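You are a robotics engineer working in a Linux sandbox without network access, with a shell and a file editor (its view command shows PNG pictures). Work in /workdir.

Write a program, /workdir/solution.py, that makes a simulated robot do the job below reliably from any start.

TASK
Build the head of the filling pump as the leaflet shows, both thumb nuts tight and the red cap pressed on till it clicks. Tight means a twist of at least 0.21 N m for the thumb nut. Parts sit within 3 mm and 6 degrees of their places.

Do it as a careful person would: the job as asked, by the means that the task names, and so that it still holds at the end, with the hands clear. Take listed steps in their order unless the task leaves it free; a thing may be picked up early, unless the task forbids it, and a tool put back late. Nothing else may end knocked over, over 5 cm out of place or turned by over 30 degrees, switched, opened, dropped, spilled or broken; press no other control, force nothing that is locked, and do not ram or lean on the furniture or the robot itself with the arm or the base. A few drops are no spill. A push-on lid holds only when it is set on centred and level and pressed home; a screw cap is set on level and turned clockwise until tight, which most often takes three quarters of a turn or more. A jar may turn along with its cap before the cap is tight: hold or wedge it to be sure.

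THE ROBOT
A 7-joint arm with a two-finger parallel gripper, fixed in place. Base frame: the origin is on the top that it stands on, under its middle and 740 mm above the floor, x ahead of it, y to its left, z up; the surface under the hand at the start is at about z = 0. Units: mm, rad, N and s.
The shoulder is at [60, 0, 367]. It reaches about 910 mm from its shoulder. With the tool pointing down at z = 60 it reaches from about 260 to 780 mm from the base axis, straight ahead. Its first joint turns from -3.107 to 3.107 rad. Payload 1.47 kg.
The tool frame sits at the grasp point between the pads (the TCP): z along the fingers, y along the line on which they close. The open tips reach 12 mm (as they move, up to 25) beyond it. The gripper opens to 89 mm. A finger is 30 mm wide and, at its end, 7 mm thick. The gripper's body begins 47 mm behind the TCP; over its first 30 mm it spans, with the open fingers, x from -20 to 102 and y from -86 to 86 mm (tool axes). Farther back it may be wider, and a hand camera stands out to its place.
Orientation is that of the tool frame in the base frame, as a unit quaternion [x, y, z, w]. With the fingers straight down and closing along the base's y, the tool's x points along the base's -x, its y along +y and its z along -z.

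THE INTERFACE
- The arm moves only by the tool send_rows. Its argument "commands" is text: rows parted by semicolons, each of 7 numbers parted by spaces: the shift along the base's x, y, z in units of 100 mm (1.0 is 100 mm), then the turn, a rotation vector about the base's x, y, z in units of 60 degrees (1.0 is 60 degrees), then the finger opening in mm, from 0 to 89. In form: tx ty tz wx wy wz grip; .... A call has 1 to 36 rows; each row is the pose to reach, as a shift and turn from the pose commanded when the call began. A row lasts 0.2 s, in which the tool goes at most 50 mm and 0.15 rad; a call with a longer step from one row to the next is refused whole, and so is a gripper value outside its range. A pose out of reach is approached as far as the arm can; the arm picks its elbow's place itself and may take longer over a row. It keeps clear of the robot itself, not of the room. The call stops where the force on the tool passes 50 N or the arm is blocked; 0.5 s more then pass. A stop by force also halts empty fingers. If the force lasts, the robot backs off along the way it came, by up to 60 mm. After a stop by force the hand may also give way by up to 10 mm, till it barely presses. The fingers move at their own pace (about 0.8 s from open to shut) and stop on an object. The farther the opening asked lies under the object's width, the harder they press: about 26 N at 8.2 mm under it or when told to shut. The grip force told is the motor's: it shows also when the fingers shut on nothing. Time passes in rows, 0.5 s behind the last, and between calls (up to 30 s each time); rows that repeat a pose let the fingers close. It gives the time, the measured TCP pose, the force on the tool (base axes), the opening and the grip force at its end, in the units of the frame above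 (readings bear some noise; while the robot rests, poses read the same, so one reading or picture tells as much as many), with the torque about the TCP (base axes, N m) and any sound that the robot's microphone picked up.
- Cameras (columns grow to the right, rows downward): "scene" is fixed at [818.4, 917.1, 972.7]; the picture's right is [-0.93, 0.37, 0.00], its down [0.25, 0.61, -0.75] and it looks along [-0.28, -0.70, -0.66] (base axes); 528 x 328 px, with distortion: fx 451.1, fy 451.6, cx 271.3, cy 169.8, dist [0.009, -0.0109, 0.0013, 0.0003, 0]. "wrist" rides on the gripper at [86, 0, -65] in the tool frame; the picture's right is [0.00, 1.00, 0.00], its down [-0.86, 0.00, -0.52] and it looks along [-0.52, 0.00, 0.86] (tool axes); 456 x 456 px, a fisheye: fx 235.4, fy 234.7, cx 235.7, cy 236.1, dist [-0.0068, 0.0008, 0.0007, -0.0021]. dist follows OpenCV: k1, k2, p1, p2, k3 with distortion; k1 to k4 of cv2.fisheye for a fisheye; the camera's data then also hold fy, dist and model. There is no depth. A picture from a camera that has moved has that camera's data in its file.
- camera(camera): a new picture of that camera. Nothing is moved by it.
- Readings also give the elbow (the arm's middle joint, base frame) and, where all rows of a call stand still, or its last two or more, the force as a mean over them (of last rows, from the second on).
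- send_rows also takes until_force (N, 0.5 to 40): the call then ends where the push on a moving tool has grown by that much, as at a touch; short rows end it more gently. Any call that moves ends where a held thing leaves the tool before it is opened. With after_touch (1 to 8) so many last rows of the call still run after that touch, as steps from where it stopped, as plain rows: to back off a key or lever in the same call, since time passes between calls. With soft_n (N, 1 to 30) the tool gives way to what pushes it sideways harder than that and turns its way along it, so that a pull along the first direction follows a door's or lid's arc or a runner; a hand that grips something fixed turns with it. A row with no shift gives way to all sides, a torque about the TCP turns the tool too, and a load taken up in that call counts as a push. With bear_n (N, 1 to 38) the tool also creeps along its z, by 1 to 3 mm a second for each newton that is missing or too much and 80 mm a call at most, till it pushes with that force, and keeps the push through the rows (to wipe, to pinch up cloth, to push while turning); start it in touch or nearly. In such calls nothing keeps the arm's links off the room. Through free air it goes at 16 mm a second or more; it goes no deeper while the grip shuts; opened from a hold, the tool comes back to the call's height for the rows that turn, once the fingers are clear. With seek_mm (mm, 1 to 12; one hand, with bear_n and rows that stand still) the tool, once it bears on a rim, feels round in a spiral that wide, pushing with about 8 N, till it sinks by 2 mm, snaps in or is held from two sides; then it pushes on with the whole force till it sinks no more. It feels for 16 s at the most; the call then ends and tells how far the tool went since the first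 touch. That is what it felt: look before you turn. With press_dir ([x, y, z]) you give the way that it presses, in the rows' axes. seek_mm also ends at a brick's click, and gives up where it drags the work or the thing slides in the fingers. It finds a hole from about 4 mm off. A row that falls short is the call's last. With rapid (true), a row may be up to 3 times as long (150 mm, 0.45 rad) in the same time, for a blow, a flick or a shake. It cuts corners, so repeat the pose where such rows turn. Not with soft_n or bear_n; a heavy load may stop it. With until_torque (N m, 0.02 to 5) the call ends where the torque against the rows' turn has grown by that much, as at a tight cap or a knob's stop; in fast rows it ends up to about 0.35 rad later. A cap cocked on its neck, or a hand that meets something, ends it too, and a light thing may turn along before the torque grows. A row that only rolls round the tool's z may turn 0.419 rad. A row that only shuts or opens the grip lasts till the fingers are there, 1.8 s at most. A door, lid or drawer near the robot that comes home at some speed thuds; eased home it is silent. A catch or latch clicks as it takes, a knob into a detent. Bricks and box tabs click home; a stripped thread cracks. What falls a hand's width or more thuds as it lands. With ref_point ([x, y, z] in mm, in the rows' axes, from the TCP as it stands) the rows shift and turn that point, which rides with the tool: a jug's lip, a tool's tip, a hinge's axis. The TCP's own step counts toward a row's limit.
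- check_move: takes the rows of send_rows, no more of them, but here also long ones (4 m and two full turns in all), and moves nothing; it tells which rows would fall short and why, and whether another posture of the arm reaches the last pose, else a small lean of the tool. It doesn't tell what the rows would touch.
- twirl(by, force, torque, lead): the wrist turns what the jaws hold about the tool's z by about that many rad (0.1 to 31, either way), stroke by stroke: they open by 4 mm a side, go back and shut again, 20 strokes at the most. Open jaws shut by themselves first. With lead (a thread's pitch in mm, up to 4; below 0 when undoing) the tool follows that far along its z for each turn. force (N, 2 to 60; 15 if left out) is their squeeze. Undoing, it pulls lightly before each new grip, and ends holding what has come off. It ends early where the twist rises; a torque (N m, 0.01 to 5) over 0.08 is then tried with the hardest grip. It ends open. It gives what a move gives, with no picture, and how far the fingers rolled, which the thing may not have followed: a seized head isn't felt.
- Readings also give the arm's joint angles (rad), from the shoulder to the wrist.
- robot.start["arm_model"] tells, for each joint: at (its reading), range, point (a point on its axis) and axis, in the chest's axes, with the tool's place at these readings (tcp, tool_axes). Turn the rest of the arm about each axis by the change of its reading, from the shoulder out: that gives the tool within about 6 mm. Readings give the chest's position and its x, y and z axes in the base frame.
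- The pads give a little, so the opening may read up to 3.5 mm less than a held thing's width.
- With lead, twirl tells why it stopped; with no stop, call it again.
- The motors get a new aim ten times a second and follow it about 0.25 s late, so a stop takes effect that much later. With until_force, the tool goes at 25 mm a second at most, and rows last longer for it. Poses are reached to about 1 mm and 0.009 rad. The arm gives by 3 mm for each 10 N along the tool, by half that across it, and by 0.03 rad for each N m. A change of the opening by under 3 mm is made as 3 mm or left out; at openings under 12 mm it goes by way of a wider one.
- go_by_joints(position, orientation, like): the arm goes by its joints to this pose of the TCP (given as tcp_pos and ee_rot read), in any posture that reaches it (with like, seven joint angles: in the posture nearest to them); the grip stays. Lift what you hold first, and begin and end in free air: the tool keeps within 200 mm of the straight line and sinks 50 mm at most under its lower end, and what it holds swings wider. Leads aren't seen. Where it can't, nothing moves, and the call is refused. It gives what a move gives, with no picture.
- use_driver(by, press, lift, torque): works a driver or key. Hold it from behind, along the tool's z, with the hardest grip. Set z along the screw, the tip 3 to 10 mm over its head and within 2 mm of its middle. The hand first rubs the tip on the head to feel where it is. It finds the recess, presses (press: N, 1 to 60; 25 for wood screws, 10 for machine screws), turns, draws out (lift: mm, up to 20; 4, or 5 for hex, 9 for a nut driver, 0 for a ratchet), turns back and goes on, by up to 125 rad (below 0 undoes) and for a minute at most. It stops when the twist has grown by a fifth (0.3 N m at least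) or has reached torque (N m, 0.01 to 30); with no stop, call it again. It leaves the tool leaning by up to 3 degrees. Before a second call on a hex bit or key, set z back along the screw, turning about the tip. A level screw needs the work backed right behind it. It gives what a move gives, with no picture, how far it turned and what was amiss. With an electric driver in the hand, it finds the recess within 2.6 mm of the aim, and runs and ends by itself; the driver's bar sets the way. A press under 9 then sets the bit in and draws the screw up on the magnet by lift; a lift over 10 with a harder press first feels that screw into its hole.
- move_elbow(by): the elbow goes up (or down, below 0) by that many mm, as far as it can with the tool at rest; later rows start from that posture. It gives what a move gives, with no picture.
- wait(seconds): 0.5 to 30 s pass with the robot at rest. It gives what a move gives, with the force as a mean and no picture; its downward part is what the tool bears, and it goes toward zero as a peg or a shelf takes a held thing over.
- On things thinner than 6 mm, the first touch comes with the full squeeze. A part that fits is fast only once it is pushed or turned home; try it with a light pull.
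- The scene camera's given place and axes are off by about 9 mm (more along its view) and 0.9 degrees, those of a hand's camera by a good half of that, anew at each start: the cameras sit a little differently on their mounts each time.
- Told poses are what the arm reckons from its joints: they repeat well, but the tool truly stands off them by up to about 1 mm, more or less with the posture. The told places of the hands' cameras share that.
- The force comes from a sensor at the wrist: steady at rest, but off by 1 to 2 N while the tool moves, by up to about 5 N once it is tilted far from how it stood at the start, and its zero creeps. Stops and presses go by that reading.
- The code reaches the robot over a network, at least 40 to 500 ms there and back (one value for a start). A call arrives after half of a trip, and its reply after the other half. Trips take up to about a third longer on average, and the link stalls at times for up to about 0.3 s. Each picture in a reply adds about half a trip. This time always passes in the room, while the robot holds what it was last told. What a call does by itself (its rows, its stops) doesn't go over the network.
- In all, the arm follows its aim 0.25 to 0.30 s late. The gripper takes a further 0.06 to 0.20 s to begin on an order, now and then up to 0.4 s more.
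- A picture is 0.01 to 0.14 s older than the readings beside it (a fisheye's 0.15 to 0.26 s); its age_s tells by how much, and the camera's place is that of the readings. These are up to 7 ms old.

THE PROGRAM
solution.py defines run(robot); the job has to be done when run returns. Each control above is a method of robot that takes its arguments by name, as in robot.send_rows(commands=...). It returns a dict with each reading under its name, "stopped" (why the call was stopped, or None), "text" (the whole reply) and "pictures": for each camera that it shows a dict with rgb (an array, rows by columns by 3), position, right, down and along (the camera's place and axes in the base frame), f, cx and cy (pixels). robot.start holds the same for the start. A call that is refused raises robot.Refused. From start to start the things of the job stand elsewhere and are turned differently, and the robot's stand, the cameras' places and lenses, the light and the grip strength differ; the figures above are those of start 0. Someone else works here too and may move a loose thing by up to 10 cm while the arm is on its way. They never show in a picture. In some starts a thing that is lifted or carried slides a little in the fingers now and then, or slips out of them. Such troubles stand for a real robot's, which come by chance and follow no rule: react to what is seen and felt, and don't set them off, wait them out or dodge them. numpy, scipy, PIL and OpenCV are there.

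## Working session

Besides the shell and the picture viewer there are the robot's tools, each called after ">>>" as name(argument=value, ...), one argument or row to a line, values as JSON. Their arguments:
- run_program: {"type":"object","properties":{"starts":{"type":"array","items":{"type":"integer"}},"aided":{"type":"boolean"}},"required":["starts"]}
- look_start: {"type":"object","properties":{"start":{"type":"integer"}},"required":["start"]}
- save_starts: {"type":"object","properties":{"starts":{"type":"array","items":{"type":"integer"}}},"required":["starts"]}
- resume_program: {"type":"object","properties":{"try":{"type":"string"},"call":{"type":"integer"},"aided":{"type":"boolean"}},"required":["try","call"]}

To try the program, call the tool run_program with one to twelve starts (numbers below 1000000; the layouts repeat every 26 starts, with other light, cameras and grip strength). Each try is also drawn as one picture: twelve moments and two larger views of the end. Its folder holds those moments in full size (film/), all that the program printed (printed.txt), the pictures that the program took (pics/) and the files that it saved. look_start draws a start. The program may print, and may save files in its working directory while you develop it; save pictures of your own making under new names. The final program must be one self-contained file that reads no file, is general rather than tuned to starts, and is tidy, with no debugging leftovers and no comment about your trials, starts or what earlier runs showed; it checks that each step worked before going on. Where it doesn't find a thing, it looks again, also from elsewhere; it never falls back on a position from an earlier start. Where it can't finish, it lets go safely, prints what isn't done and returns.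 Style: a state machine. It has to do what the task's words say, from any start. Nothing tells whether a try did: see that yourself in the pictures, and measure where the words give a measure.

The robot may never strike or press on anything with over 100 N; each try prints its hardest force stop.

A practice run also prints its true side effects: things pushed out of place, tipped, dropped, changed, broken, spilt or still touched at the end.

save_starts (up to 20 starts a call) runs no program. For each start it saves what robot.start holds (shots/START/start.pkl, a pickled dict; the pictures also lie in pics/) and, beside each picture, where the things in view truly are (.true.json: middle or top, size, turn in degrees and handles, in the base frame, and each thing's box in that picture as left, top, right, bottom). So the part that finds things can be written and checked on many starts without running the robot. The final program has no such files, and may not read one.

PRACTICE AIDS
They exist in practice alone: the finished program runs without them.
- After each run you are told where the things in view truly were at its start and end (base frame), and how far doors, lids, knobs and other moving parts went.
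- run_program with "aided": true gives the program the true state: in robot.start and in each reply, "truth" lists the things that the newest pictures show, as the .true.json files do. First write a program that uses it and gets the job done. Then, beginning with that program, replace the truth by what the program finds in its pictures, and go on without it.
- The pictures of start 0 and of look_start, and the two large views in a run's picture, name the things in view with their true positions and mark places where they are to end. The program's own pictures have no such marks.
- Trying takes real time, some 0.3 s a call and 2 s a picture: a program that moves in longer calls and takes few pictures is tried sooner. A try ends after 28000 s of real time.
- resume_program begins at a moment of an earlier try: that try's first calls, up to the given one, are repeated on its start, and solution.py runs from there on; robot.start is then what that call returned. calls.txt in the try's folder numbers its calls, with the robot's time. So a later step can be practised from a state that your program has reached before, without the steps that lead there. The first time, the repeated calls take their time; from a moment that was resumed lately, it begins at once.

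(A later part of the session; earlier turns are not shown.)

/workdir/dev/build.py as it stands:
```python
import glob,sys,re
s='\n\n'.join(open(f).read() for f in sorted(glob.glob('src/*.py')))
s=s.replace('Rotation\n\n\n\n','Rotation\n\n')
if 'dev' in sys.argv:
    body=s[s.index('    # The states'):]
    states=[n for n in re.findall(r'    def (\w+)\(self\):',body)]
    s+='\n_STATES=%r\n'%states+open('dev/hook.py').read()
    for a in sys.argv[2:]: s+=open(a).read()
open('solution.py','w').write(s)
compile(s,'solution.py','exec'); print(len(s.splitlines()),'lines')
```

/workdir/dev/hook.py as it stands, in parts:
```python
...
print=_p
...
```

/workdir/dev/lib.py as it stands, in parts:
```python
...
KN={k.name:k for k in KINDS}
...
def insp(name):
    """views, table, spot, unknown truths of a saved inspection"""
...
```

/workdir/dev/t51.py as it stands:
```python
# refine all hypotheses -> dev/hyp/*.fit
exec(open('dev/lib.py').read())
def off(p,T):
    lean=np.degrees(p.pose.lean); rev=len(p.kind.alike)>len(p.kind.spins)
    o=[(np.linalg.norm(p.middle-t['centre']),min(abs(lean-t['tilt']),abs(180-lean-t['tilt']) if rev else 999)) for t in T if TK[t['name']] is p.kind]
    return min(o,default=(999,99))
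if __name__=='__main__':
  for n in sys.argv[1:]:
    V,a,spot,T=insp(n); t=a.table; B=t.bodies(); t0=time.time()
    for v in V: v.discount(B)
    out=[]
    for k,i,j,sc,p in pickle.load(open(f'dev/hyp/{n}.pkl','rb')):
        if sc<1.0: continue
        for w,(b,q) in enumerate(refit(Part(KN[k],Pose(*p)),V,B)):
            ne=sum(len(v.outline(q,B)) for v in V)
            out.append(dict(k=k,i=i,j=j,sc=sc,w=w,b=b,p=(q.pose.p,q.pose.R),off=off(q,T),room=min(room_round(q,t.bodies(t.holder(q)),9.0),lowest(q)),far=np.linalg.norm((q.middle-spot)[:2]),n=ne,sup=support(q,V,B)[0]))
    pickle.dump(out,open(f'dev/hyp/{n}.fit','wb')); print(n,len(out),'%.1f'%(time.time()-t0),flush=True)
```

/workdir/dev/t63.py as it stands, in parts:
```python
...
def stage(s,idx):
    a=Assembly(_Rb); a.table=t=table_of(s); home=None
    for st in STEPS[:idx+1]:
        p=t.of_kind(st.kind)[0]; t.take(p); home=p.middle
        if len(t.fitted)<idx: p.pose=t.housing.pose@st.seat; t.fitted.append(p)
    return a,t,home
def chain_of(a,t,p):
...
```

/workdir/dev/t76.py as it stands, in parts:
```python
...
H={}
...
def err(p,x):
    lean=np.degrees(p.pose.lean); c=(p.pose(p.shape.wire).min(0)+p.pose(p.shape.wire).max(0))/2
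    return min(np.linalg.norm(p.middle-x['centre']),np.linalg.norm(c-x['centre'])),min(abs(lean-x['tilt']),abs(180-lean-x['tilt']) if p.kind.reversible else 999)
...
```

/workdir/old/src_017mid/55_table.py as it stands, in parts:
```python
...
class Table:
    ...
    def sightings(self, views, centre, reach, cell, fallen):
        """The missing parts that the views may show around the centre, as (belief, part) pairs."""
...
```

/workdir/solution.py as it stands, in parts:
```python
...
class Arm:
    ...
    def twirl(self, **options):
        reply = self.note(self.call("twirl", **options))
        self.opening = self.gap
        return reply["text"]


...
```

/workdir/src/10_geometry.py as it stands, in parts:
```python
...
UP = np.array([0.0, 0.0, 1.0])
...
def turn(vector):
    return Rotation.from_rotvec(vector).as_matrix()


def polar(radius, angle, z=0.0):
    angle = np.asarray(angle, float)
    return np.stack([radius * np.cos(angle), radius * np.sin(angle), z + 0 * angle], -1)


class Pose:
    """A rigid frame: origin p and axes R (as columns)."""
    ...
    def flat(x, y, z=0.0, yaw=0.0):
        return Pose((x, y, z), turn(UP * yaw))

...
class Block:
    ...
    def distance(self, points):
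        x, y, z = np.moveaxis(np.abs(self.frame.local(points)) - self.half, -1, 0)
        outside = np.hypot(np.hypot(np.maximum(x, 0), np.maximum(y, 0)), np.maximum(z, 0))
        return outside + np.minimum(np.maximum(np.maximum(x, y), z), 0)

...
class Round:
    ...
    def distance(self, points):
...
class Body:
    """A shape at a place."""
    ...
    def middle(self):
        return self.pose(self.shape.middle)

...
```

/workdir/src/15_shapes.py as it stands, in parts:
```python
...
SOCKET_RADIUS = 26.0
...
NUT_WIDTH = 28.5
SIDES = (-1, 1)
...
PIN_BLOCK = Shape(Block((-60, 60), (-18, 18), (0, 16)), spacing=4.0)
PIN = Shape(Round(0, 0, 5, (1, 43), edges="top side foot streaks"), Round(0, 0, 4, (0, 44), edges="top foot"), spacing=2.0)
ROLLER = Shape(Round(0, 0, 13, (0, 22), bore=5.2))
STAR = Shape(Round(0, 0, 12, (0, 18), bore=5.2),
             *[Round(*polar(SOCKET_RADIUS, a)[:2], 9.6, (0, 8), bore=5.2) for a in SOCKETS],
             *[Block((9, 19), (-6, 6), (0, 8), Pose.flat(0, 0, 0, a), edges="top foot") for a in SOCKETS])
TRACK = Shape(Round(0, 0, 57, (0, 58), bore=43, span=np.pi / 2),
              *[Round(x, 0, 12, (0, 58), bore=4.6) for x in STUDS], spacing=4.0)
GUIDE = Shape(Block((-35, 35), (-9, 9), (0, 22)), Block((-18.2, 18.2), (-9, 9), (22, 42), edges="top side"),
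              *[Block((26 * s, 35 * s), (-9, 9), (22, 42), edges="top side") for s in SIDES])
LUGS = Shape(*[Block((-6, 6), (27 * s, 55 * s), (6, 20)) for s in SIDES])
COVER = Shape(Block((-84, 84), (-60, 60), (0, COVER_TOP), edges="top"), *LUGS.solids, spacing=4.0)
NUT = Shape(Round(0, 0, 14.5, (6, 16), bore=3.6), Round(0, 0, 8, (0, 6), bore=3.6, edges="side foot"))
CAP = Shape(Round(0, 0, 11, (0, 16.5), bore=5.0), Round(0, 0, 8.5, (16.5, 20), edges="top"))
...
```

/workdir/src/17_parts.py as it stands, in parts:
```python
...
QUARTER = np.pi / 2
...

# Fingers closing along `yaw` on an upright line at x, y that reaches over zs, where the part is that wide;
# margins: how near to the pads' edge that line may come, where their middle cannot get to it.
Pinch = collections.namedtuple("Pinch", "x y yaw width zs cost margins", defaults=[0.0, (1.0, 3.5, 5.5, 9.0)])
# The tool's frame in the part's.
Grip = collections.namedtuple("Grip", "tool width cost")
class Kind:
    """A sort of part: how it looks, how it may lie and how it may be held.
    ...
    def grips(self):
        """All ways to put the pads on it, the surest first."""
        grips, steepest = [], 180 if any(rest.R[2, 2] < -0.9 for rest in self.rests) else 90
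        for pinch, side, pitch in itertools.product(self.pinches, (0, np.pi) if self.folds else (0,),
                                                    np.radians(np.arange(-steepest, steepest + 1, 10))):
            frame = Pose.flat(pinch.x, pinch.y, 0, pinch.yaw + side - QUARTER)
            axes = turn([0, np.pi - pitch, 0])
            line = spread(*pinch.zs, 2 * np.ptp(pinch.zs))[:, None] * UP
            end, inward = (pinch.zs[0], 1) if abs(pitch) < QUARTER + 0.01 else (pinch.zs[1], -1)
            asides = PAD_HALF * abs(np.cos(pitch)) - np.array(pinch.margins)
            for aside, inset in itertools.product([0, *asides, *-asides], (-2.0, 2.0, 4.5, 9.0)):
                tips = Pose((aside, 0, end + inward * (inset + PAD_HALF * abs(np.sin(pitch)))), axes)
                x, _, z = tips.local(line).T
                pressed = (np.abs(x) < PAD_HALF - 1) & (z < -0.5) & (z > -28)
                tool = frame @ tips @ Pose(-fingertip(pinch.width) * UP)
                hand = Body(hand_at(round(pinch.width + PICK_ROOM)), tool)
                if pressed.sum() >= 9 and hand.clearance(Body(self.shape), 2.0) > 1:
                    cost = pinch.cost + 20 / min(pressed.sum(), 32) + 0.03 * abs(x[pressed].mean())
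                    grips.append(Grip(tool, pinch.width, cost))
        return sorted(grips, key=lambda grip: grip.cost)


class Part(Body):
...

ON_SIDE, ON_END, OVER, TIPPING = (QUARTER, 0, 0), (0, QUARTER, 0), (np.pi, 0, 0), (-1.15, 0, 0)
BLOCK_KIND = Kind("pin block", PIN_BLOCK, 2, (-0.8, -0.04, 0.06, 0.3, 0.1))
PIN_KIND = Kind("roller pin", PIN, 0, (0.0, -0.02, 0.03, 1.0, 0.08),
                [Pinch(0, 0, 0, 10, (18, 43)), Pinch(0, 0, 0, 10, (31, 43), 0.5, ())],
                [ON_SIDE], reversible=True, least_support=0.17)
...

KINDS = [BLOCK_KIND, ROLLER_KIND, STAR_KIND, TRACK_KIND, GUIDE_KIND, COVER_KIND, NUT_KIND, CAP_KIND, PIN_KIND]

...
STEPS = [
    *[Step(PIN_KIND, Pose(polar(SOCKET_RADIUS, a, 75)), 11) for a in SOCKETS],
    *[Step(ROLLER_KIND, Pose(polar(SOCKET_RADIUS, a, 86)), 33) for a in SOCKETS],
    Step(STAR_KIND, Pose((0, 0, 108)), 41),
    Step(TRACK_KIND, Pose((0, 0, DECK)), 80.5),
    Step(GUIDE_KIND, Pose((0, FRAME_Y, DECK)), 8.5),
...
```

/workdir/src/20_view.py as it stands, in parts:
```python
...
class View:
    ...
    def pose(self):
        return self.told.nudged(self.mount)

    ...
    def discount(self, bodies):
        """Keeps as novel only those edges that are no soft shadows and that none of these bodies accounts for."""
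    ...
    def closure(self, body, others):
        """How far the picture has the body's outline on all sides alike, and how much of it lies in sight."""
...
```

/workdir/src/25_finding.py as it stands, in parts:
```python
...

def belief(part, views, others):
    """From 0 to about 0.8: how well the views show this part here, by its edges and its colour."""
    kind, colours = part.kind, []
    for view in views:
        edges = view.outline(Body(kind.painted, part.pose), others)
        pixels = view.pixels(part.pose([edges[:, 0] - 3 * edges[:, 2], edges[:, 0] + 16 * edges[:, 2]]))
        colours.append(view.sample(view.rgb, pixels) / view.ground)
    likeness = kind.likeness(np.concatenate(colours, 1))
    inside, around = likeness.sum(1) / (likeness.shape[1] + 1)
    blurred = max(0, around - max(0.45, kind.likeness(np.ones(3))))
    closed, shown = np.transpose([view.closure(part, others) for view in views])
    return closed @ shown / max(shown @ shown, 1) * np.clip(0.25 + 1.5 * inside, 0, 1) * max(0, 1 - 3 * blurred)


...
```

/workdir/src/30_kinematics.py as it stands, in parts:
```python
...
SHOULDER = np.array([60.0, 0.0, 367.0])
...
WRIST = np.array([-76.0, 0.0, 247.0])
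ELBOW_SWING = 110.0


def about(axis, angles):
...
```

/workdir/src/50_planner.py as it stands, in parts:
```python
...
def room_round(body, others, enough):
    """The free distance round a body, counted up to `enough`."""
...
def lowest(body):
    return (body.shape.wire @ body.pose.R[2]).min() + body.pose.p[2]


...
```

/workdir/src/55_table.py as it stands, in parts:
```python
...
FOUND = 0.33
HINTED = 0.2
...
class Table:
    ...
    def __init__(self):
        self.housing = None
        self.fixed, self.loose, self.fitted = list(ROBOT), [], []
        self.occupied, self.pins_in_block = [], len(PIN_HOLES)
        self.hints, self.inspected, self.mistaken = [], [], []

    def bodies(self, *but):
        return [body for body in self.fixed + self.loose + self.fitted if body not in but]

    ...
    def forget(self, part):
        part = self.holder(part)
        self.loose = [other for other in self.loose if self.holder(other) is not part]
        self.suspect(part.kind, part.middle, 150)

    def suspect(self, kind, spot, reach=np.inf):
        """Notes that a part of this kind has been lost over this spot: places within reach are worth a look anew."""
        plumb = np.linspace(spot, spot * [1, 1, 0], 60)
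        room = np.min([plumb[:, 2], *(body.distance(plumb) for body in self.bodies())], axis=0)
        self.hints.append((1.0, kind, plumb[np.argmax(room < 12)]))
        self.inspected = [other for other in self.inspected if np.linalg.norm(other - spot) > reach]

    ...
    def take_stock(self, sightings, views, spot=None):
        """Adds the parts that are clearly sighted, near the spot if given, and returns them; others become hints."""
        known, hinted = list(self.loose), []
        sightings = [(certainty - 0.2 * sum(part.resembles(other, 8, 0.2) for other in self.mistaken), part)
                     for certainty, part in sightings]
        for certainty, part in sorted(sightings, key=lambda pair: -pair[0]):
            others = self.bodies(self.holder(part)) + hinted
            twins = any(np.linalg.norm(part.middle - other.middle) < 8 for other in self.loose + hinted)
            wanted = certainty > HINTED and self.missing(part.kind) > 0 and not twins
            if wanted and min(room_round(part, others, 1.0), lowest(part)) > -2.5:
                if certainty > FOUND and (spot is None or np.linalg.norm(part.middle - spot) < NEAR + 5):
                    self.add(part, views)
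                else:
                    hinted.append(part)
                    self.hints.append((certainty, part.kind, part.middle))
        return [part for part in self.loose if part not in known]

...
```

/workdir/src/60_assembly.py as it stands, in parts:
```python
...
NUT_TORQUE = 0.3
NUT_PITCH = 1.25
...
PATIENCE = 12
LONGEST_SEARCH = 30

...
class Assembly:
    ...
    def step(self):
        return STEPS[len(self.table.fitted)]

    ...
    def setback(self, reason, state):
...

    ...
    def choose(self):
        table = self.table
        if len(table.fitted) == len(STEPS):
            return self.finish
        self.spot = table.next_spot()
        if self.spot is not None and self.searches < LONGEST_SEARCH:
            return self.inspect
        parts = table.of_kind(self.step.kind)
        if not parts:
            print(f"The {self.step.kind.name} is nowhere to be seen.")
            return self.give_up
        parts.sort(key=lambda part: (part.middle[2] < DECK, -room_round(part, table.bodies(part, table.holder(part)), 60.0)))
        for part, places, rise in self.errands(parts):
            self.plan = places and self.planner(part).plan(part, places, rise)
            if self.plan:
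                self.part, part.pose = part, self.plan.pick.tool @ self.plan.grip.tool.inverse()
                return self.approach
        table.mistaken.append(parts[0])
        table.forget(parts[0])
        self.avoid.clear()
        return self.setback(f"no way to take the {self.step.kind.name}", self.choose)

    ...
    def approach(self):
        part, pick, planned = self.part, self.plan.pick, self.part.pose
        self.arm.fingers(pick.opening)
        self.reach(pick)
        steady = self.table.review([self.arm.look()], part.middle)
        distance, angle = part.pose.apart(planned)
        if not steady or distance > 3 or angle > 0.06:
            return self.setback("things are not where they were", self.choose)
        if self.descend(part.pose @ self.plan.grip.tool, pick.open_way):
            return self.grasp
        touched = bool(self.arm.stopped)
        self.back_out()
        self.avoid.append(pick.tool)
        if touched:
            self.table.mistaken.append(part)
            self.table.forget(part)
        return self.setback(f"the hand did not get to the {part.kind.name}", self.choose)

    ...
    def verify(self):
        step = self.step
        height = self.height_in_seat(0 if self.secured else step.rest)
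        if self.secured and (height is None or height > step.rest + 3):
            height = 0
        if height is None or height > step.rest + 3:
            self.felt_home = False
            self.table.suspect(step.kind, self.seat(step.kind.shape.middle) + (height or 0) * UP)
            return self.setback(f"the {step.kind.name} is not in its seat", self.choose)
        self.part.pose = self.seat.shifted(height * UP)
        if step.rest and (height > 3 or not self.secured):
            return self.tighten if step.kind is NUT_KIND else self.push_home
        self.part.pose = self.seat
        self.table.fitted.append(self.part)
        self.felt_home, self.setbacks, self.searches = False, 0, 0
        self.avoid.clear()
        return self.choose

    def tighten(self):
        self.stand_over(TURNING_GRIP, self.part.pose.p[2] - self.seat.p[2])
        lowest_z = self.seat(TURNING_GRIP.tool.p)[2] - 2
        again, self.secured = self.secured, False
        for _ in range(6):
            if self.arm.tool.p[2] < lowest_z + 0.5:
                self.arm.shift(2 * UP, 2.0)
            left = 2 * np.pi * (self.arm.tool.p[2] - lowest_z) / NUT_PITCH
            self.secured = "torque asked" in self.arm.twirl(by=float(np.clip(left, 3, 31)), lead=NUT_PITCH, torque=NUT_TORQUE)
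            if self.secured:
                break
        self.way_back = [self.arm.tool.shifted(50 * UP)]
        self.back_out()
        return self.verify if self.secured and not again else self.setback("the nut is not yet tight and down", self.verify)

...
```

```bash
cd /workdir && cat dev/t58.py; ls dev/insp | grep 118; grep -E "DROP|Setback|spot|add |CRASH" runs/018_start118/trace.txt | cut -c1-170 | head -50
```

```text
# whole finder on saved inspections; saves the table state with the found part for planner tests
exec(open('dev/t51.py').read().split("if __name__")[0])
for n in sys.argv[1:]:
    V,a,spot,T=insp(n); t=a.table; t0=time.time()
    near=[np.array(x['centre'],float) for x in T if np.linalg.norm((x['centre']-spot)[:2])<220]
    if near: spot=min(near,key=lambda c:np.linalg.norm(c-spot))+(5,5,0)
    S=t.sight_around(V,spot); new=t.take_stock(S,V,spot); best={id(p):max(c for c,q in S if q is p) for _,p in S}
    print(n,'%.0fs'%(time.time()-t0),*['ADD %s %.2f d%.0f/%.0f'%(p.kind.name[-5:],best.get(id(p),0),*off(p,T)) for p in new],'|',*['%s %.2f %s'%(k.name[-5:],c,s.round()) for c,k,s in t.hints[:3]],flush=True)
    pickle.dump([(p.kind.name,p.pose.p,p.pose.R) for p in new],open(f'dev/hyp/{n}.add','wb'))
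118_009.pkl
118_015.pkl
118_019.pkl
118_023.pkl
118_027.pkl
118_031.pkl
118_033.pkl
118_037.pkl
118_041.pkl
118_045.pkl
118_053.pkl
118_057.pkl
118_061.pkl
118_063.pkl
118_067.pkl
118_071.pkl
118_075.pkl
118_079.pkl
118_083.pkl
118_087.pkl
118_095.pkl
118_099.pkl
 19   35    add curved track [266 -227 29] zaxis [0.0 0.0 1.0] b 0.60
 19   35    add roller [468 173 11] zaxis [0.0 0.0 1.0] b 0.53
 19   35    add pin block [396 254 8] zaxis [0.0 0.0 1.0] b 0.53
 19   35    add roller [481 228 11] zaxis [0.0 0.0 1.0] b 0.53
 19   35    add red cap [580 -246 10] zaxis [0.0 0.0 1.0] b 0.49
 19   35    add roller [235 419 11] zaxis [0.0 0.0 1.0] b 0.49
 19   35    add rotor star [479 348 9] zaxis [0.0 0.0 1.0] b 0.49
 19   35    add tube guide [192 295 21] zaxis [0.0 0.0 1.0] b 0.37
 19   35    add thumb nut [693 748 8] zaxis [0.0 0.0 1.0] b 0.35
 19   35    add cover [414 -169 10] zaxis [0.0 0.0 1.0] b 0.34
 28   85    spot [483 -301 8] sight b nut 0.69 [485 -301 8] l0 off (0, 0) | b nut 0.69 [485 -301 8] l0 off (0, 0)
 28   85    add thumb nut [485 -301 8] zaxis [0.0 0.0 1.0] b 0.47
 39  118    DROP roller pin grasp [394 214 33]
 46  130 Setback: the roller pin slipped out
 56  148    spot [395 214 27] sight r pin 0.33 [603 235 5] l90 off (209, 90) | r pin 0.32 [397 255 26] l0 off (39, 0) | r pin 0.31 [396 215 26] l0 off (1, 0)
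 67  174    spot [603 235 5] sight r pin 0.20 [621 235 5] l90 off (227, 90) | r pin 0.13 [601 232 -5] l90 off (209, 90) | r pin 0.10 [597 233 5] l90 off (204, 90)
 78  198    spot [359 139 70] sight r pin 0.16 [130 -86 5] l90 off (402, 90) | r pin 0.09 [162 -73 5] l90 off (372, 90) | r pin 0.00 [154 -79 -6] l90 off (382, 90)
 87  224    spot [514 392 0] sight r pin 0.30 [606 234 0] l90 off (213, 90) | r pin 0.27 [616 231 0] l90 off (223, 90) | r pin 0.26 [612 230 -3] l90 off (219, 90)
 94  242    spot [643 141 0] sight r pin 0.33 [573 235 -5] l45 off (182, 45) | r pin 0.29 [551 220 12] l62 off (157, 62) | r pin 0.26 [629 229 -7] l0 off (236, 0)
105  265    spot [148 318 0] sight r pin 0.15 [259 111 34] l90 off (172, 90) | r pin -0.01 [197 434 22] l0 off (266, 0) | r pin -0.03 [206 272 22] l0 off (190, 0)
119  293    spot [359 -139 0] sight r pin 0.15 [110 -89 -9] l90 off (419, 90) | r pin 0.12 [147 -81 -2] l90 off (387, 90) | r pin 0.10 [550 -141 22] l0 off (390, 0)
130  323    spot [284 556 0] sight r pin 0.22 [165 749 5] l90 off (545, 90) | r pin 0.18 [169 746 5] l90 off (540, 90) | r pin 0.17 [170 754 -6] l90 off (547, 90)
139  350    spot [165 749 5] sight r pin 0.20 [2 891 5] l90 off (748, 90) | r pin 0.18 [43 891 5] l90 off (726, 90) | r pin 0.16 [5 891 5] l90 off (745, 90)
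142  366 Setback: things are not where they were
174  430    spot [5 597 0] sight r pin 0.43 [185 747 -0] l90 off (573, 90) | r pin 0.34 [195 752 -7] l90 off (576, 90) | r pin 0.24 [195 748 5] l90 off (571, 90)
186  456    spot [148 -318 0] sight r pin 0.38 [140 -91 -2] l90 off (400, 90) | r pin 0.34 [147 -99 0] l90 off (401, 90) | r pin 0.22 [147 -81 -8] l90 off (387, 90)
191  469    spot [140 -91 -2] sight r pin -0.02 [71 -61 22] l0 off (426, 0) | r pin -0.02 [152 -78 -7] l90 off (381, 90) | r pin -0.17 [160 -87 6] l0 off (383, 0)
200  490    spot [514 -392 0] sight r pin 0.30 [534 -650 -1] l90 off (875, 90) | r pin 0.27 [406 -646 -0] l90 off (860, 90) | r pin 0.03 [389 -647 5] l90 off (861, 90)
210  517    spot [534 -650 -1] sight r pin 0.17 [618 -745 -2] l90 off (985, 90) | r pin 0.08 [617 -736 0] l90 off (976, 90) | r pin -0.01 [451 -651 5] l90 off (867, 90)
220  544    spot [406 -646 -0] sight r pin 0.15 [291 -650 -7] l90 off (871, 90) | r pin 0.12 [295 -651 5] l90 off (871, 90) | r pin 0.10 [412 -648 -4] l90 off (862, 90)
231  570    spot [-125 -273 0] sight r pin 0.33 [-107 -315 -6] l90 off (731, 90) | r pin 0.29 [-108 -327 -5] l90 off (740, 90) | r pin 0.29 [-108 -249 -4] l90 off (685, 9
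241  592    spot [-107 -315 -6] sight r pin 0.28 [-110 -466 -2] l90 off (848, 90) | r pin 0.25 [-109 -461 -3] l90 off (843, 90) | r pin 0.19 [-111 -443 -0] l90 off (830, 
250  615    spot [-110 -466 -2] sight r pin 0.35 [97 -645 5] l90 off (910, 90) | r pin 0.31 [97 -647 5] l90 off (911, 90) | r pin 0.19 [119 -647 5] l90 off (905, 90)
259  639    spot [97 -645 5] sight r pin 0.23 [58 -652 -4] l90 off (930, 90) | r pin 0.22 [49 -652 -4] l90 off (933, 90) | r pin 0.20 [53 -652 -3] l90 off (932, 90)
266  659 Setback: things are not where they were
295  721    spot [5 -597 0] sight r pin 0.24 [-2 -652 5] l90 off (953, 90) | r pin 0.24 [-3 -651 5] l90 off (953, 90) | r pin 0.22 [15 -653 -7] l90 off (947, 90)
304  746    spot [-2 -652 5] sight r pin 0.17 [54 -652 -7] l90 off (932, 90) | r pin 0.14 [33 -652 5] l90 off (939, 90) | r pin 0.14 [32 -653 -5] l90 off (941, 90)
```

```bash
cd /workdir && python - <<'EOF'
p='src/25_finding.py'; s=open(p).read()
s=s.replace('''def belief(part, views, others):
    """From 0 to about 0.8: how well the views show this part here, by its edges and its colour."""
''','''def closure(body, views, others):
    closed, shown = np.transpose([view.closure(body, others) for view in views])
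    return closed @ shown / max(shown @ shown, 1)


def belief(part, views, others):
    """From 0 to about 0.8: how well the views show this part here, by its colour and by edges that end with it."""
''')
s=s.replace('''    closed, shown = np.transpose([view.closure(part, others) for view in views])
    return closed @ shown / max(shown @ shown, 1) * np.clip(0.25 + 1.5 * inside, 0, 1) * max(0, 1 - 3 * blurred)
''','''    beyond = [Body(PIN, part.pose @ Pose(side * kind.height * UP)) for side in SIDES if kind is PIN_KIND]
    edges = closure(part, views, others) - max(0, sum(closure(body, views, others) for body in beyond) / 2)
    return edges * np.clip(0.25 + 1.5 * inside, 0, 1) * max(0, 1 - 3 * blurred)
''')
open(p,'w').write(s)
p='src/55_table.py'; s=open(p).read()
s=s.replace('''            if wanted and min(room_round(part, others, 1.0), lowest(part)) > -2.5:
''','''            in_reach = np.linalg.norm(part.middle - SHOULDER) < REACH
            if wanted and in_reach and min(room_round(part, others, 1.0), lowest(part)) > -2.5:
''')
open(p,'w').write(s)
p='src/30_kinematics.py'; s=open(p).read()
s=s.replace('ELBOW_SWING = 110.0\n','ELBOW_SWING = 110.0\nREACH = 910.0\n')
open(p,'w').write(s)
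EOF
cat > dev/t83.py <<'EOF'
exec(open('dev/t76.py').read().split("if __name__")[0])
for n in [n for n in sorted(H) if H[n][0]=='roller pin']:
    k,x,S=H[n]; kind=KN[k]; V,a,spot,T=insp(n); t=a.table; B=t.bodies()
    for v in V: v.discount(B)
    P=[(c,Part(kind,Pose(p,R))) for c,p,R in sorted(S,key=lambda s:-s[0])]
    good=[(c,p) for c,p in P if err(p,x)[0]<5 and err(p,x)[1]<15][:1]
    for c,p in good: print(n,x['centre'],x['tilt'],'%.2f'%c,'own %.2f'%closure(p,V,B),np.array([closure(Body(PIN,p.pose@Pose(s*44*UP)),V,B) for s in SIDES]))
EOF
export OMP_NUM_THREADS=1; (timeout 560 python dev/t83.py > /tmp/a.txt & timeout 560 python dev/t58.py $(ls dev/insp | grep 118_ | cut -d. -f1) > /tmp/b.txt; wait); cat /tmp/a.txt /tmp/b.txt
```

```text
104_020 [411.0, 9.0, 102.0] 18 0.22 own 0.14 [-0.   -0.07]
105_011 [526.0, 98.0, 26.0] 4 0.43 own 0.28 [-0.    0.03]
106_017 [415.0, -84.0, 75.0] 90 0.62 own 0.45 [-0.03 -0.03]
106_027 [490.0, 21.0, 26.0] 0 0.67 own 0.20 [-0.01 -0.06]
107_022 [370.0, 403.0, 75.0] 90 0.59 own 0.43 [-0.02 -0.03]
107_028 [370.0, 403.0, 75.0] 90 0.41 own 0.28 [-0.01 -0.  ]
107_031 [370.0, 403.0, 75.0] 90 0.56 own 0.38 [-0.01 -0.04]
107_034 [370.0, 403.0, 75.0] 90 0.54 own 0.37 [-0.04 -0.03]
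107_037 [370.0, 403.0, 75.0] 90 0.53 own 0.36 [-0.03 -0.03]
108_018 [590.0, 245.0, 26.0] 0 0.67 own 0.34 [0.  0.1]
108_033 [635.0, 38.0, 5.0] 90 0.48 own 0.32 [-0.02 -0.04]
108_043 [488.0, 39.0, 97.0] 0 0.89 own 0.09 [ 0.   -0.04]
109_030 [421.0, -99.0, 97.0] 0 0.69 own 0.09 [ 0.   -0.05]
110_014 [336.0, 270.0, 26.0] 0 0.44 own 0.20 [-0.01 -0.02]
111_024 [409.0, 187.0, 75.0] 90 0.53 own 0.38 [-0.05 -0.06]
111_034 [356.0, 234.0, 75.0] 90 0.53 own 0.35 [-0.04 -0.02]
111_037 [356.0, 234.0, 75.0] 90 0.51 own 0.34 [-0.04 -0.03]
111_040 [356.0, 234.0, 75.0] 90 0.56 own 0.39 [-0.02 -0.03]
112_024 [495.0, -97.0, 75.0] 90 0.50 own 0.36 [-0.04 -0.07]
112_032 [421.0, -99.0, 97.0] 0 0.96 own 0.06 [ 0.   -0.03]
112_036 [421.0, -99.0, 97.0] 0 0.75 own 0.07 [ 0.   -0.06]
114_020 [384.0, -65.0, 75.0] 90 0.33 own 0.22 [-0.06 -0.03]
114_030 [621.0, 105.0, 26.0] 0 0.61 own 0.24 [-0.04 -0.03]
114_036 [384.0, -65.0, 75.0] 90 0.54 own 0.36 [-0.03 -0.05]
114_039 [384.0, -65.0, 75.0] 90 0.44 own 0.30 [-0.05 -0.05]
114_042 [384.0, -65.0, 75.0] 90 0.50 own 0.34 [-0.04 -0.02]
114_045 [384.0, -65.0, 75.0] 90 0.42 own 0.28 [-0.04 -0.05]
115_014 [693.0, 12.0, 26.0] 0 0.32 own 0.20 [-0.01 -0.1 ]
115_025 [484.0, -9.0, 85.0] 104 0.42 own 0.28 [-0.04 -0.02]
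115_033 [484.0, -9.0, 85.0] 104 0.49 own 0.33 [-0.08 -0.07]
115_036 [484.0, -9.0, 85.0] 104 0.51 own 0.34 [-0.04 -0.04]
115_039 [484.0, -9.0, 85.0] 104 0.39 own 0.26 [-0.08 -0.02]
115_042 [484.0, -9.0, 85.0] 104 0.56 own 0.38 [-0.01 -0.03]
118_015 [395.0, 216.0, 26.0] 0 0.45 own 0.22 [-0.02 -0.04]
120_015 [343.0, 208.0, 75.0] 90 0.45 own 0.30 [-0.03 -0.04]
120_025 [462.0, 386.0, 38.0] 0 0.51 own 0.34 [-0.   -0.02]
122_014 [320.0, 190.0, 85.0] 119 0.36 own 0.24 [-0.02 -0.01]
123_023 [354.0, 220.0, 5.0] 90 0.57 own 0.39 [-0.03 -0.02]
123_032 [423.0, 189.0, 75.0] 90 0.58 own 0.39 [-0.02 -0.04]
123_038 [415.0, 154.0, 75.0] 90 0.46 own 0.33 [-0.04 -0.04]
123_044 [419.0, 161.0, 75.0] 90 0.41 own 0.29 [-0.05 -0.02]
123_051 [354.0, 220.0, 5.0] 90 0.60 own 0.40 [-0.02 -0.04]
123_055 [354.0, 220.0, 5.0] 90 0.44 own 0.29 [-0.01 -0.03]
123_066 [351.0, 224.0, 5.0] 90 0.53 own 0.36 [-0.05 -0.02]
124_021 [311.0, 304.0, 26.0] 0 0.53 own 0.15 [-0.03 -0.07]
125_023 [374.0, -20.0, 97.0] 0 0.64 own 0.15 [ 0.   -0.05]
125_035 [492.0, -33.0, 75.0] 90 0.46 own 0.31 [-0.03 -0.04]
126_025 [723.0, 114.0, 38.0] 0 0.45 own 0.30 [-0.01  0.  ]
118_009 9s ADD b nut 0.61 d0/0 |
118_015 8s ADD r pin 0.45 d2/0 |
118_019 5s ADD r pin 0.40 d2/0 |
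118_023 6s ADD r pin 0.53 d1/0 |
118_027 5s ADD r pin 0.51 d3/0 |
118_031 3s |
118_033 4s |
118_037 4s |
118_041 3s |
118_045 4s |
118_053 4s |
118_057 4s |
118_061 3s |
118_063 5s | r pin 0.26 [ 533. -640.    5.]
118_067 5s |
118_071 5s |
118_075 4s |
118_079 5s |
118_083 3s | r pin 0.30 [  83. -645.    5.]
118_087 4s |
118_095 5s |
118_099 5s |
```

```bash
cd /workdir && export OMP_NUM_THREADS=1; (timeout 575 python dev/t63.py 24 0:1 3:1 10:1 12:1 > /tmp/a.txt 2>&1 & timeout 575 python dev/t63.py 16 4:0 10:2 12:2 6:2 8:1 8:3 7:1 > /tmp/b.txt 2>&1; wait); cat /tmp/a.txt /tmp/b.txt
```

```text
   12 r178 room 37 NO WAY
   12 r520 room 31 5.7/10 ok
   8 r542 room 8 NO WAY
   23 r470 room 7 NO WAY
roller pin 1 21/24 2s each
   12 r341 room 21 6.0/20 ok
   11 r552 room 6 uide:0.6/0>l0 5.3/18 ok
roller 1 24/24 2s each
   17 r418 room 99 4.4/20 ok
   13 r498 room 88 1.3/0>l90 3.0/30 ok
   9 r195 room 21 NO WAY
   14 r149 room 47 NO WAY
   21 r99 room 23 NO WAY
thumb nut 1 21/24 1s each
   4 r240 room 68 1.0/10>l90 0.8/0>l90 4.1/30>l0 1.2/0 ok
   22 r511 room 99 4.8/30>l0 1.2/0 ok
   24 r313 room 10 NO WAY
   21 r328 room 2 NO WAY
red cap 1 22/24 5s each
   12 r211 room 48 3.8/30 ok
   12 r672 room 99 0.9/0 ok
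roller 0 16/16 1s each
   21 r221 room 40 5.0/60>l90 3.3/30 ok
   4 r416 room 99 4.8/60>l90 3.9/30 ok
   10 r366 room 2 NO WAY
thumb nut 2 15/16 3s each
   5 r276 room 86 3.9/60>l90 4.0/30>l0 1.2/0 ok
   6 r336 room 40 3.9/60>l90 4.7/30 ok
red cap 2 16/16 7s each
   3 r690 room 90 3.3/0>l180 6.7/40>l66 1.6/10 ok
   9 r507 room 46 6.4/40>l66 1.7/10 ok
rotor star 2 16/16 2s each
   21 r435 room 99 4.5/30>l0 1.0/0 ok
   13 r344 room 19 4.0/30>l0 1.7/10 ok
   14 r200 room 9 NO WAY
   24 r144 room 28 NO WAY
tube guide 1 14/16 2s each
   3 r615 room 1 2.9/20>l0 1.1/0 ok
   4 r346 room 62 4.1/20>l0 1.0/0 ok
tube guide 3 16/16 2s each
   9 r262 room 13 4.4/82>l0 1.1/0 ok
   8 r221 room 23 over:0.9/0>l0 NO WAY
   0 r389 room 57 over:1.2/10>l0 over:1.2/0>l0 NO WAY
   13 r549 room 3  nut:1.0/0>l0 NO WAY
curved track 1 13/16 2s each
```

```bash
cd /workdir && grep -h Setback runs/018_start*/trace.txt | cut -c10- | sed 's/^ *[0-9]* *Setback: //' | sort | uniq -c | sort -rn; echo; grep -c "no way" runs/01[78]_start*/trace.txt | grep -v ":0"; tail -qn1 runs/017_start*/trace.txt | cut -c1-100
```

```text
     17 things are not where they were
     12 the roller pin slipped out
      8 the red cap had to be set aside
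      5 the roller slipped out
      4 the thumb nut slipped out
      4 the cover slipped out
      3 the rotor star had to be set aside
      3 the red cap slipped out
      2 the tube guide slipped out
      2 the rotor star slipped out
      2 the fingers missed the red cap
      2 no way to take the roller pin
      1 the rotor star has gone
      1 the roller pin has gone
      1 the roller has gone
      1 the hand did not get to the tube guide
      1 the fingers missed the roller pin
      1 the curved track had to be set aside

runs/017_start105/trace.txt:6
runs/017_start107/trace.txt:5
runs/017_start108/trace.txt:1
runs/017_start109/trace.txt:3
runs/017_start110/trace.txt:4
runs/017_start111/trace.txt:3
runs/017_start112/trace.txt:7
runs/017_start114/trace.txt:5
runs/017_start115/trace.txt:9
runs/018_start119/trace.txt:3
runs/018_start120/trace.txt:1
runs/018_start123/trace.txt:2
runs/018_start125/trace.txt:1
517 1290 The pump head is built.
604 1648 The pump head is built.
500 1519 The pump head is built.
795 1555 Not done, still to be fitted: cover, thumb nut, thumb nut, red cap
700 1870 The pump head is built.
735 1558 The pump head is built.
533 1339 Not done, still to be fitted: red cap
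762 2105 The pump head is built.
535 1263 The pump head is built.
594 1652 The pump head is built.
488 1326 The pump head is built.
534 1484 The pump head is built.
```

```bash
cd /workdir && python - <<'EOF'
p='src/17_parts.py'; s=open(p).read()
old=s[s.index('# Fingers closing along'):s.index("# The tool's frame in the part's.")]
s=s.replace(old,'''# Fingers closing along a frame's x on the stretch zs of its z, where the part is that wide; margins: how near
# to the pads' edge that stretch may come, where their middle cannot get to it.
Pinch = collections.namedtuple("Pinch", "frame width zs cost margins", defaults=[0.0, (1.0, 3.5, 5.5, 9.0)])
''')
s=s.replace('''            frame = Pose.flat(pinch.x, pinch.y, 0, pinch.yaw + side - QUARTER)
            axes = turn([0, np.pi - pitch, 0])
''','''            if pitch and pinch.frame.lean:
                continue
            frame, axes = pinch.frame @ Pose.flat(0, 0, 0, side - QUARTER), turn([0, np.pi - pitch, 0])
''')
old=s[s.index('ON_SIDE, ON_END, OVER'):s.index('KINDS = [')]
s=s.replace(old,'''def by_ends(length, radius):
    """Pinches on the ends of a round part, for when it lies against something."""
    return [Pinch(Pose(length / 2 * UP, turn([0, side * QUARTER, 0])), length, (-radius, radius), 2.0) for side in SIDES]


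ON_SIDE, ON_END, OVER, TIPPING = (QUARTER, 0, 0), (0, QUARTER, 0), (np.pi, 0, 0), (-1.15, 0, 0)
BLOCK_KIND = Kind("pin block", PIN_BLOCK, 2, (-0.8, -0.04, 0.06, 0.3, 0.1))
PIN_KIND = Kind("roller pin", PIN, 0, (0.0, -0.02, 0.03, 1.0, 0.08),
                [Pinch(Pose(), 10, (18, 43)), Pinch(Pose(), 10, (31, 43), 0.5, ()), *by_ends(44, 4)],
                [ON_SIDE], reversible=True, least_support=0.17)
ROLLER_KIND = Kind("roller", ROLLER, 0, (0.2, 0.02, -0.05, 0.3, 0.06),
                   [Pinch(Pose(), 26, (0, 22)), *by_ends(22, 12)], [ON_SIDE], reversible=True)
STAR_KIND = Kind("rotor star", STAR, 3, (-0.65, -0.44, 0.47, 0.6, 0.2),
                 [Pinch(Pose(), 24, (8, 18)), Pinch(Pose((0, -SOCKET_RADIUS, 0)), 19.2, (0, 8), 2.0)], [TIPPING, OVER])
TRACK_KIND = Kind("curved track", TRACK, 1, (-0.85, 0.0, 0.02, 0.35, 0.1),
                  [Pinch(Pose.flat(*polar(49, a), a), 16, (28, 58), 2 * abs(a - QUARTER), ())
                   for a in QUARTER + np.array([0, -0.4, 0.4, -0.8, 0.8])], [ON_SIDE], reversible=True)
GUIDE_KIND = Kind("tube guide", GUIDE, 2, (-0.45, -0.55, -0.36, 0.6, 0.2),
                  [Pinch(Pose.flat(0, 0, 0, QUARTER), 18, (14, 42), 0, ()), Pinch(Pose(), 70, (14, 42), 0.3, (9.0,))],
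                  [ON_SIDE, OVER, ON_END])
COVER_KIND = Kind("cover", COVER, 2, (-0.28, 0.44, -0.49, 0.6, 0.2),
                  [Pinch(Pose((0, 41, 0)), 12, (6, 20), 0, ()), Pinch(Pose.flat(0, 41, 0, QUARTER), 28, (6, 20), 0.5, ())],
                  painted=LUGS)
NUT_KIND = Kind("thumb nut", NUT, 0, (0.0, -0.01, 0.03, 1.0, 0.07),
                [Pinch(Pose(), NUT_WIDTH, (6, 16)), *by_ends(16, 8)], [ON_SIDE, OVER])
CAP_KIND = Kind("red cap", CAP, 0, (-0.45, 0.72, -0.04, 0.6, 0.22),
                [Pinch(Pose(), 22, (0, 16.5)), *by_ends(20, 8)], [ON_SIDE, OVER])

''')
open(p,'w').write(s)
EOF
cat > dev/t84.py <<'EOF'
# parts lying against the housing or another thing
exec(open('dev/t63.py').read().split("if __name__")[0])
rng=np.random.default_rng(2)
for spec in sys.argv[2:]:
    idx,ri=map(int,spec.split(':')); kind=STEPS[idx].kind; res=[]; t0=time.time()
    if len(sys.argv[1])>2: kind.pinches=[q for q in kind.pinches if not q.frame.lean]
    while len(res)<int(sys.argv[1][:2]):
        s=int(rng.integers(26))
        try: a,t,home=stage(s,idx)
        except IndexError: continue
        side=rng.integers(4); gap=rng.choice([0.5,3,10,25,50]); R=t.housing.pose@Pose.flat(0,0,0,side*QUARTER)
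        p=Part(kind,R@Pose.flat((98.7,83.6)[side%2]+kind.shape.wire[:,0].max()+gap,rng.uniform(-70,70),0,rng.normal(0,0.01*gap))@kind.rests[ri])
        if room_round(p,t.bodies(),1.0)<0.2 or t.housing.distance(p.middle)<0: continue
        t.loose.append(p); r=np.linalg.norm(p.middle[:2]-(60,0)); rm=room_round(p,t.bodies(p),99); L=chain_of(a,t,p); res.append(L[-1]=='ok')
        if L[-1]!='ok' or len(res)<3: print('  ',s,'side',side,'r%.0f room %.0f'%(r,rm),*L,flush=True)
    print(kind.name,ri,'%d/%d'%(sum(res),len(res)),'%.0fs each'%((time.time()-t0)/len(res)),len(kind.grips),flush=True)
EOF
export OMP_NUM_THREADS=1; (timeout 575 python dev/t84.py 20 0:1 3:1 10:1 12:1 > /tmp/a.txt 2>&1 & timeout 575 python dev/t84.py 20x 0:1 3:1 10:1 12:1 > /tmp/b.txt 2>&1; wait); cat /tmp/a.txt; grep / /tmp/b.txt | grep each
```

```text
   7 side 1 r409 room 0 ller:0.6/0>l0  nut:1.2/0>l0 NO WAY
   24 side 1 r388 room 3 ller:0.6/0>l0 NO WAY
   16 side 1 r401 room 3 ller:0.8/0>l0 over:0.9/0>l0 NO WAY
   15 side 2 r395 room 5 NO WAY
   18 side 0 r297 room 7 rack:0.7/0>l0 over:0.9/0>l0 over:0.9/0>l0 NO WAY
   2 side 2 r358 room 15 ller:0.6/0>l0 NO WAY
   11 side 1 r522 room 8 NO WAY
   1 side 3 r250 room 8 NO WAY
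   12 side 3 r215 room 6 NO WAY
   19 side 3 r278 room 0 ller:1.4/10>l0 uide:1.0/10>l0 uide:0.6/0>l0 NO WAY
   11 side 3 r345 room 45 ller:0.6/0>l0 rack:1.1/10>l0 ller:0.6/0>l0 NO WAY
   19 side 0 r497 room 8  nut:1.3/0>l0 over:0.9/0>l0 NO WAY
   14 side 1 r442 room 47 ller:0.6/0>l0 NO WAY
   0 side 1 r471 room 2 ller:2.8/10>l0 ller:0.7/0>l0  nut:1.3/0>l0 NO WAY
   0 side 2 r491 room 11 ller:0.6/0>l0 NO WAY
   6 side 0 r229 room 3 over:0.9/0>l0 rack:1.1/10>l0 rack:0.6/0>l0 NO WAY
   10 side 2 r480 room 0 star:1.2/10>l0 NO WAY
   19 side 1 r469 room 24 NO WAY
roller pin 1 2/20 11s each 527
   7 side 2 r388 room 47 3.8/30 ok
   17 side 0 r394 room 32 4.6/40 ok
   14 side 3 r205 room 0 NO WAY
   2 side 1 r387 room 0  nut:1.3/0>l0 NO WAY
   15 side 3 r224 room 10 rack:3.3/20>l0 NO WAY
   16 side 0 r267 room 5 rack:1.4/20>l0 over:0.9/0>l0 over:0.9/0>l0 over:0.9/0>l0 over:0.9/0>l0 LOOP
   14 side 2 r288 room 0 NO WAY
   13 side 2 r191 room 3 NO WAY
   18 side 3 r216 room 0 NO WAY
   18 side 3 r215 room 3 NO WAY
   11 side 1 r590 room 1 NO WAY
   14 side 3 r194 room 3 NO WAY
   19 side 1 r491 room 0 NO WAY
roller 1 9/20 5s each 504
   1 side 2 r453 room 16 1.5/15>l90 4.4/20 ok
   4 side 3 r331 room 49 1.4/15>l90 3.4/30 ok
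   6 side 3 r179 room 0 NO WAY
   24 side 3 r174 room 23 NO WAY
   15 side 0 r337 room 3 NO WAY
   21 side 1 r445 room 0 NO WAY
   0 side 0 r257 room 0 NO WAY
   25 side 1 r523 room 3 NO WAY
   10 side 0 r285 room 0 NO WAY
   1 side 2 r452 room 0 NO WAY
   25 side 2 r548 room 3 NO WAY
   12 side 3 r205 room 10 NO WAY
   4 side 1 r461 room 10 NO WAY
   19 side 0 r421 room 3 NO WAY
   7 side 2 r382 room 1 NO WAY
thumb nut 1 7/20 1s each 354
   8 side 0 r362 room 9 NO WAY
   8 side 2 r414 room 3 NO WAY
   25 side 1 r481 room 3 NO WAY
   18 side 3 r218 room 2 NO WAY
   11 side 3 r386 room 10 NO WAY
   22 side 3 r354 room 10 NO WAY
   21 side 1 r387 room 2 NO WAY
   14 side 3 r198 room 3 NO WAY
   7 side 2 r428 room 0 NO WAY
   10 side 2 r477 room 7 NO WAY
red cap 1 10/20 3s each 694
roller pin 1 2/20 12s each 499
roller 1 9/20 5s each 504
thumb nut 1 7/20 1s each 354
red cap 1 10/20 4s each 634
```

```bash
cd /workdir && python - <<'EOF'
p='src/17_parts.py'; s=open(p).read()
s=s.replace('''    return [Pinch(Pose(length / 2 * UP, turn([0, side * QUARTER, 0])), length, (-radius, radius), 2.0) for side in SIDES]
''','''    lying = Pose(length / 2 * UP, turn(ON_SIDE))
    return [Pinch(lying @ Pose.flat(0, 0, 0, side * QUARTER), length, (-radius, radius), 2.0) for side in SIDES]
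''')
open(p,'w').write(s)
EOF
export OMP_NUM_THREADS=1; (timeout 575 python dev/t84.py 20 0:1 10:1 > /tmp/a.txt 2>&1 & timeout 575 python dev/t84.py 20 3:1 12:1 > /tmp/b.txt 2>&1; wait); cat /tmp/a.txt /tmp/b.txt
```

```text
   7 side 1 r409 room 0 ller:0.6/0>l0  nut:1.2/0>l0 NO WAY
   24 side 1 r388 room 3 5.4/0>l90 4.9/20 ok
   15 side 2 r395 room 5 NO WAY
   18 side 0 r297 room 7 rack:0.7/0>l0 over:0.9/0>l0 over:0.9/0>l0 NO WAY
   11 side 1 r522 room 8 NO WAY
   12 side 3 r215 room 6 NO WAY
   19 side 3 r278 room 0 ller:1.4/10>l0 uide:1.0/10>l0 uide:0.6/0>l0 NO WAY
   0 side 2 r491 room 11 ller:0.6/0>l0 NO WAY
   10 side 2 r480 room 0 star:1.2/10>l0 NO WAY
roller pin 1 12/20 8s each 527
   7 side 2 r389 room 50 4.5/20 ok
   17 side 0 r395 room 36 4.5/20 ok
   14 side 3 r204 room 0 NO WAY
   2 side 1 r388 room 0 NO WAY
   15 side 3 r222 room 10 NO WAY
   18 side 3 r214 room 0 NO WAY
   18 side 3 r213 room 3 NO WAY
   14 side 3 r193 room 3 NO WAY
thumb nut 1 14/20 2s each 354
   21 side 1 r438 room 0 star:1.7/0>l0 3.3/0>l90 3.5/40 ok
   7 side 1 r417 room 0  nut:1.2/0>l0 NO WAY
   12 side 3 r208 room 8 NO WAY
   0 side 1 r477 room 10  nut:1.3/0>l0 NO WAY
roller 1 17/20 4s each 504
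   19 side 1 r475 room 25 1.6/15>l90 3.2/30>l0 1.2/0 ok
   7 side 2 r386 room 47 5.0/30>l0 1.2/0 ok
   14 side 3 r207 room 0 NO WAY
   2 side 1 r385 room 0 NO WAY
   15 side 3 r225 room 10 NO WAY
   18 side 3 r218 room 0 NO WAY
   18 side 3 r217 room 3 NO WAY
   14 side 3 r196 room 3 NO WAY
red cap 1 14/20 4s each 694
```

```bash
cd /workdir && python - <<'EOF'
p='src/55_table.py'; s=open(p).read()
s=s.replace('''        self.hints, self.inspected, self.mistaken = [], [], []
''','''        self.hints, self.inspected, self.mistaken = [], [], []
        self.bar = FOUND
''')
s=s.replace('''    def suspect(self, kind''','''    def doubt(self, part):
        """Forgets a part that could not be taken as it was seen, and trusts that sighting less if it comes again."""
        self.mistaken.append(part)
        self.forget(part)

    def relent(self):
        """Begins the search anew, content with fainter sightings."""
        self.bar, self.inspected, self.mistaken = HINTED, [], []

    def suspect(self, kind''')
s=s.replace("if certainty > FOUND and (spot","if certainty > self.bar and (spot")
open(p,'w').write(s)
p='src/60_assembly.py'; s=open(p).read()
s=s.replace('LONGEST_SEARCH = 30','LONGEST_SEARCH = 24')
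s=s.replace('''        if not parts:
            print(f"The {self.step.kind.name} is nowhere to be seen.")
            return self.give_up
''','''        if not parts:
            state, self.searches = self.choose if table.bar == FOUND else self.give_up, 0
            table.relent()
            return self.setback(f"the {self.step.kind.name} is nowhere to be seen", state)
''')
s=s.replace('''        table.mistaken.append(parts[0])
        table.forget(parts[0])
        self.avoid.clear()
''','''        if not self.avoid:
            table.doubt(parts[0])
        self.avoid.clear()
''')
s=s.replace('''            self.table.mistaken.append(part)
            self.table.forget(part)
''','''            self.table.doubt(part)
''')
s=s.replace('''        self.felt_home, self.setbacks, self.searches = False, 0, 0
''','''        self.felt_home, self.setbacks, self.searches, self.table.bar = False, 0, 0, FOUND
''')
open(p,'w').write(s)
EOF
python dev/build.py && python dev/lint.py; OMP_NUM_THREADS=1 timeout 500 python dev/t12.py "range(0,26,5)" 2>&1 | tail -8 | cut -c1-200
```

```text
1912 lines
undefined names ['np']
undefined attrs ['start', 'COARSE']
unused []
long [(1852, 126)]
   rotor star [759. 329.]  c2.0 t20 x-13 z11 ways 1 1 0s q [ 0.49  1.13 -0.04  0.97 -0.17  0.73  0.55]
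   curved track [ 206. -141.]  c1.9 t9 x5 z40 ways 1 3 2s q [-0.61 -0.43 -0.14  2.98 -0.3   0.72 -0.66]
10 urgent [] 1s
15 urgent [] 1s
   curved track [ 156. -110.]  c4.5 t20 x11 z42 ways 2 3 1s q [-0.04 -0.65 -0.36  3.09 -0.63  0.97 -0.57]
20 urgent [] 1s
   tube guide [424. 180.]  c3.0 t19 x0 z24 ways 1 1 0s q [ 0.82  0.21 -0.21  2.43 -0.53  0.63  2.15]
25 urgent [] 0s
```

```bash
cd /workdir && python - <<'EOF'
p='src/60_assembly.py'; s=open(p).read()
s=s.replace('''            left = 2 * np.pi * (self.arm.tool.p[2] - lowest_z) / NUT_PITCH
            self.secured = "torque asked" in self.arm.twirl(by=float(np.clip(left, 3, 31)), lead=NUT_PITCH, torque=NUT_TORQUE)
''','''            left = float(np.clip(2 * np.pi * (self.arm.tool.p[2] - lowest_z) / NUT_PITCH, 3, 31))
            self.secured = "torque asked" in self.arm.twirl(by=left, lead=NUT_PITCH, torque=NUT_TORQUE)
''')
open(p,'w').write(s)
EOF
python dev/build.py && python dev/lint.py; awk 'length>120' solution.py | wc -l; cp -r src old/src_019; ps aux | grep "dev/t" | grep -v grep | wc -l
```

```text
1912 lines
undefined names ['np']
undefined attrs ['start', 'COARSE']
unused []
long []
13
0
```

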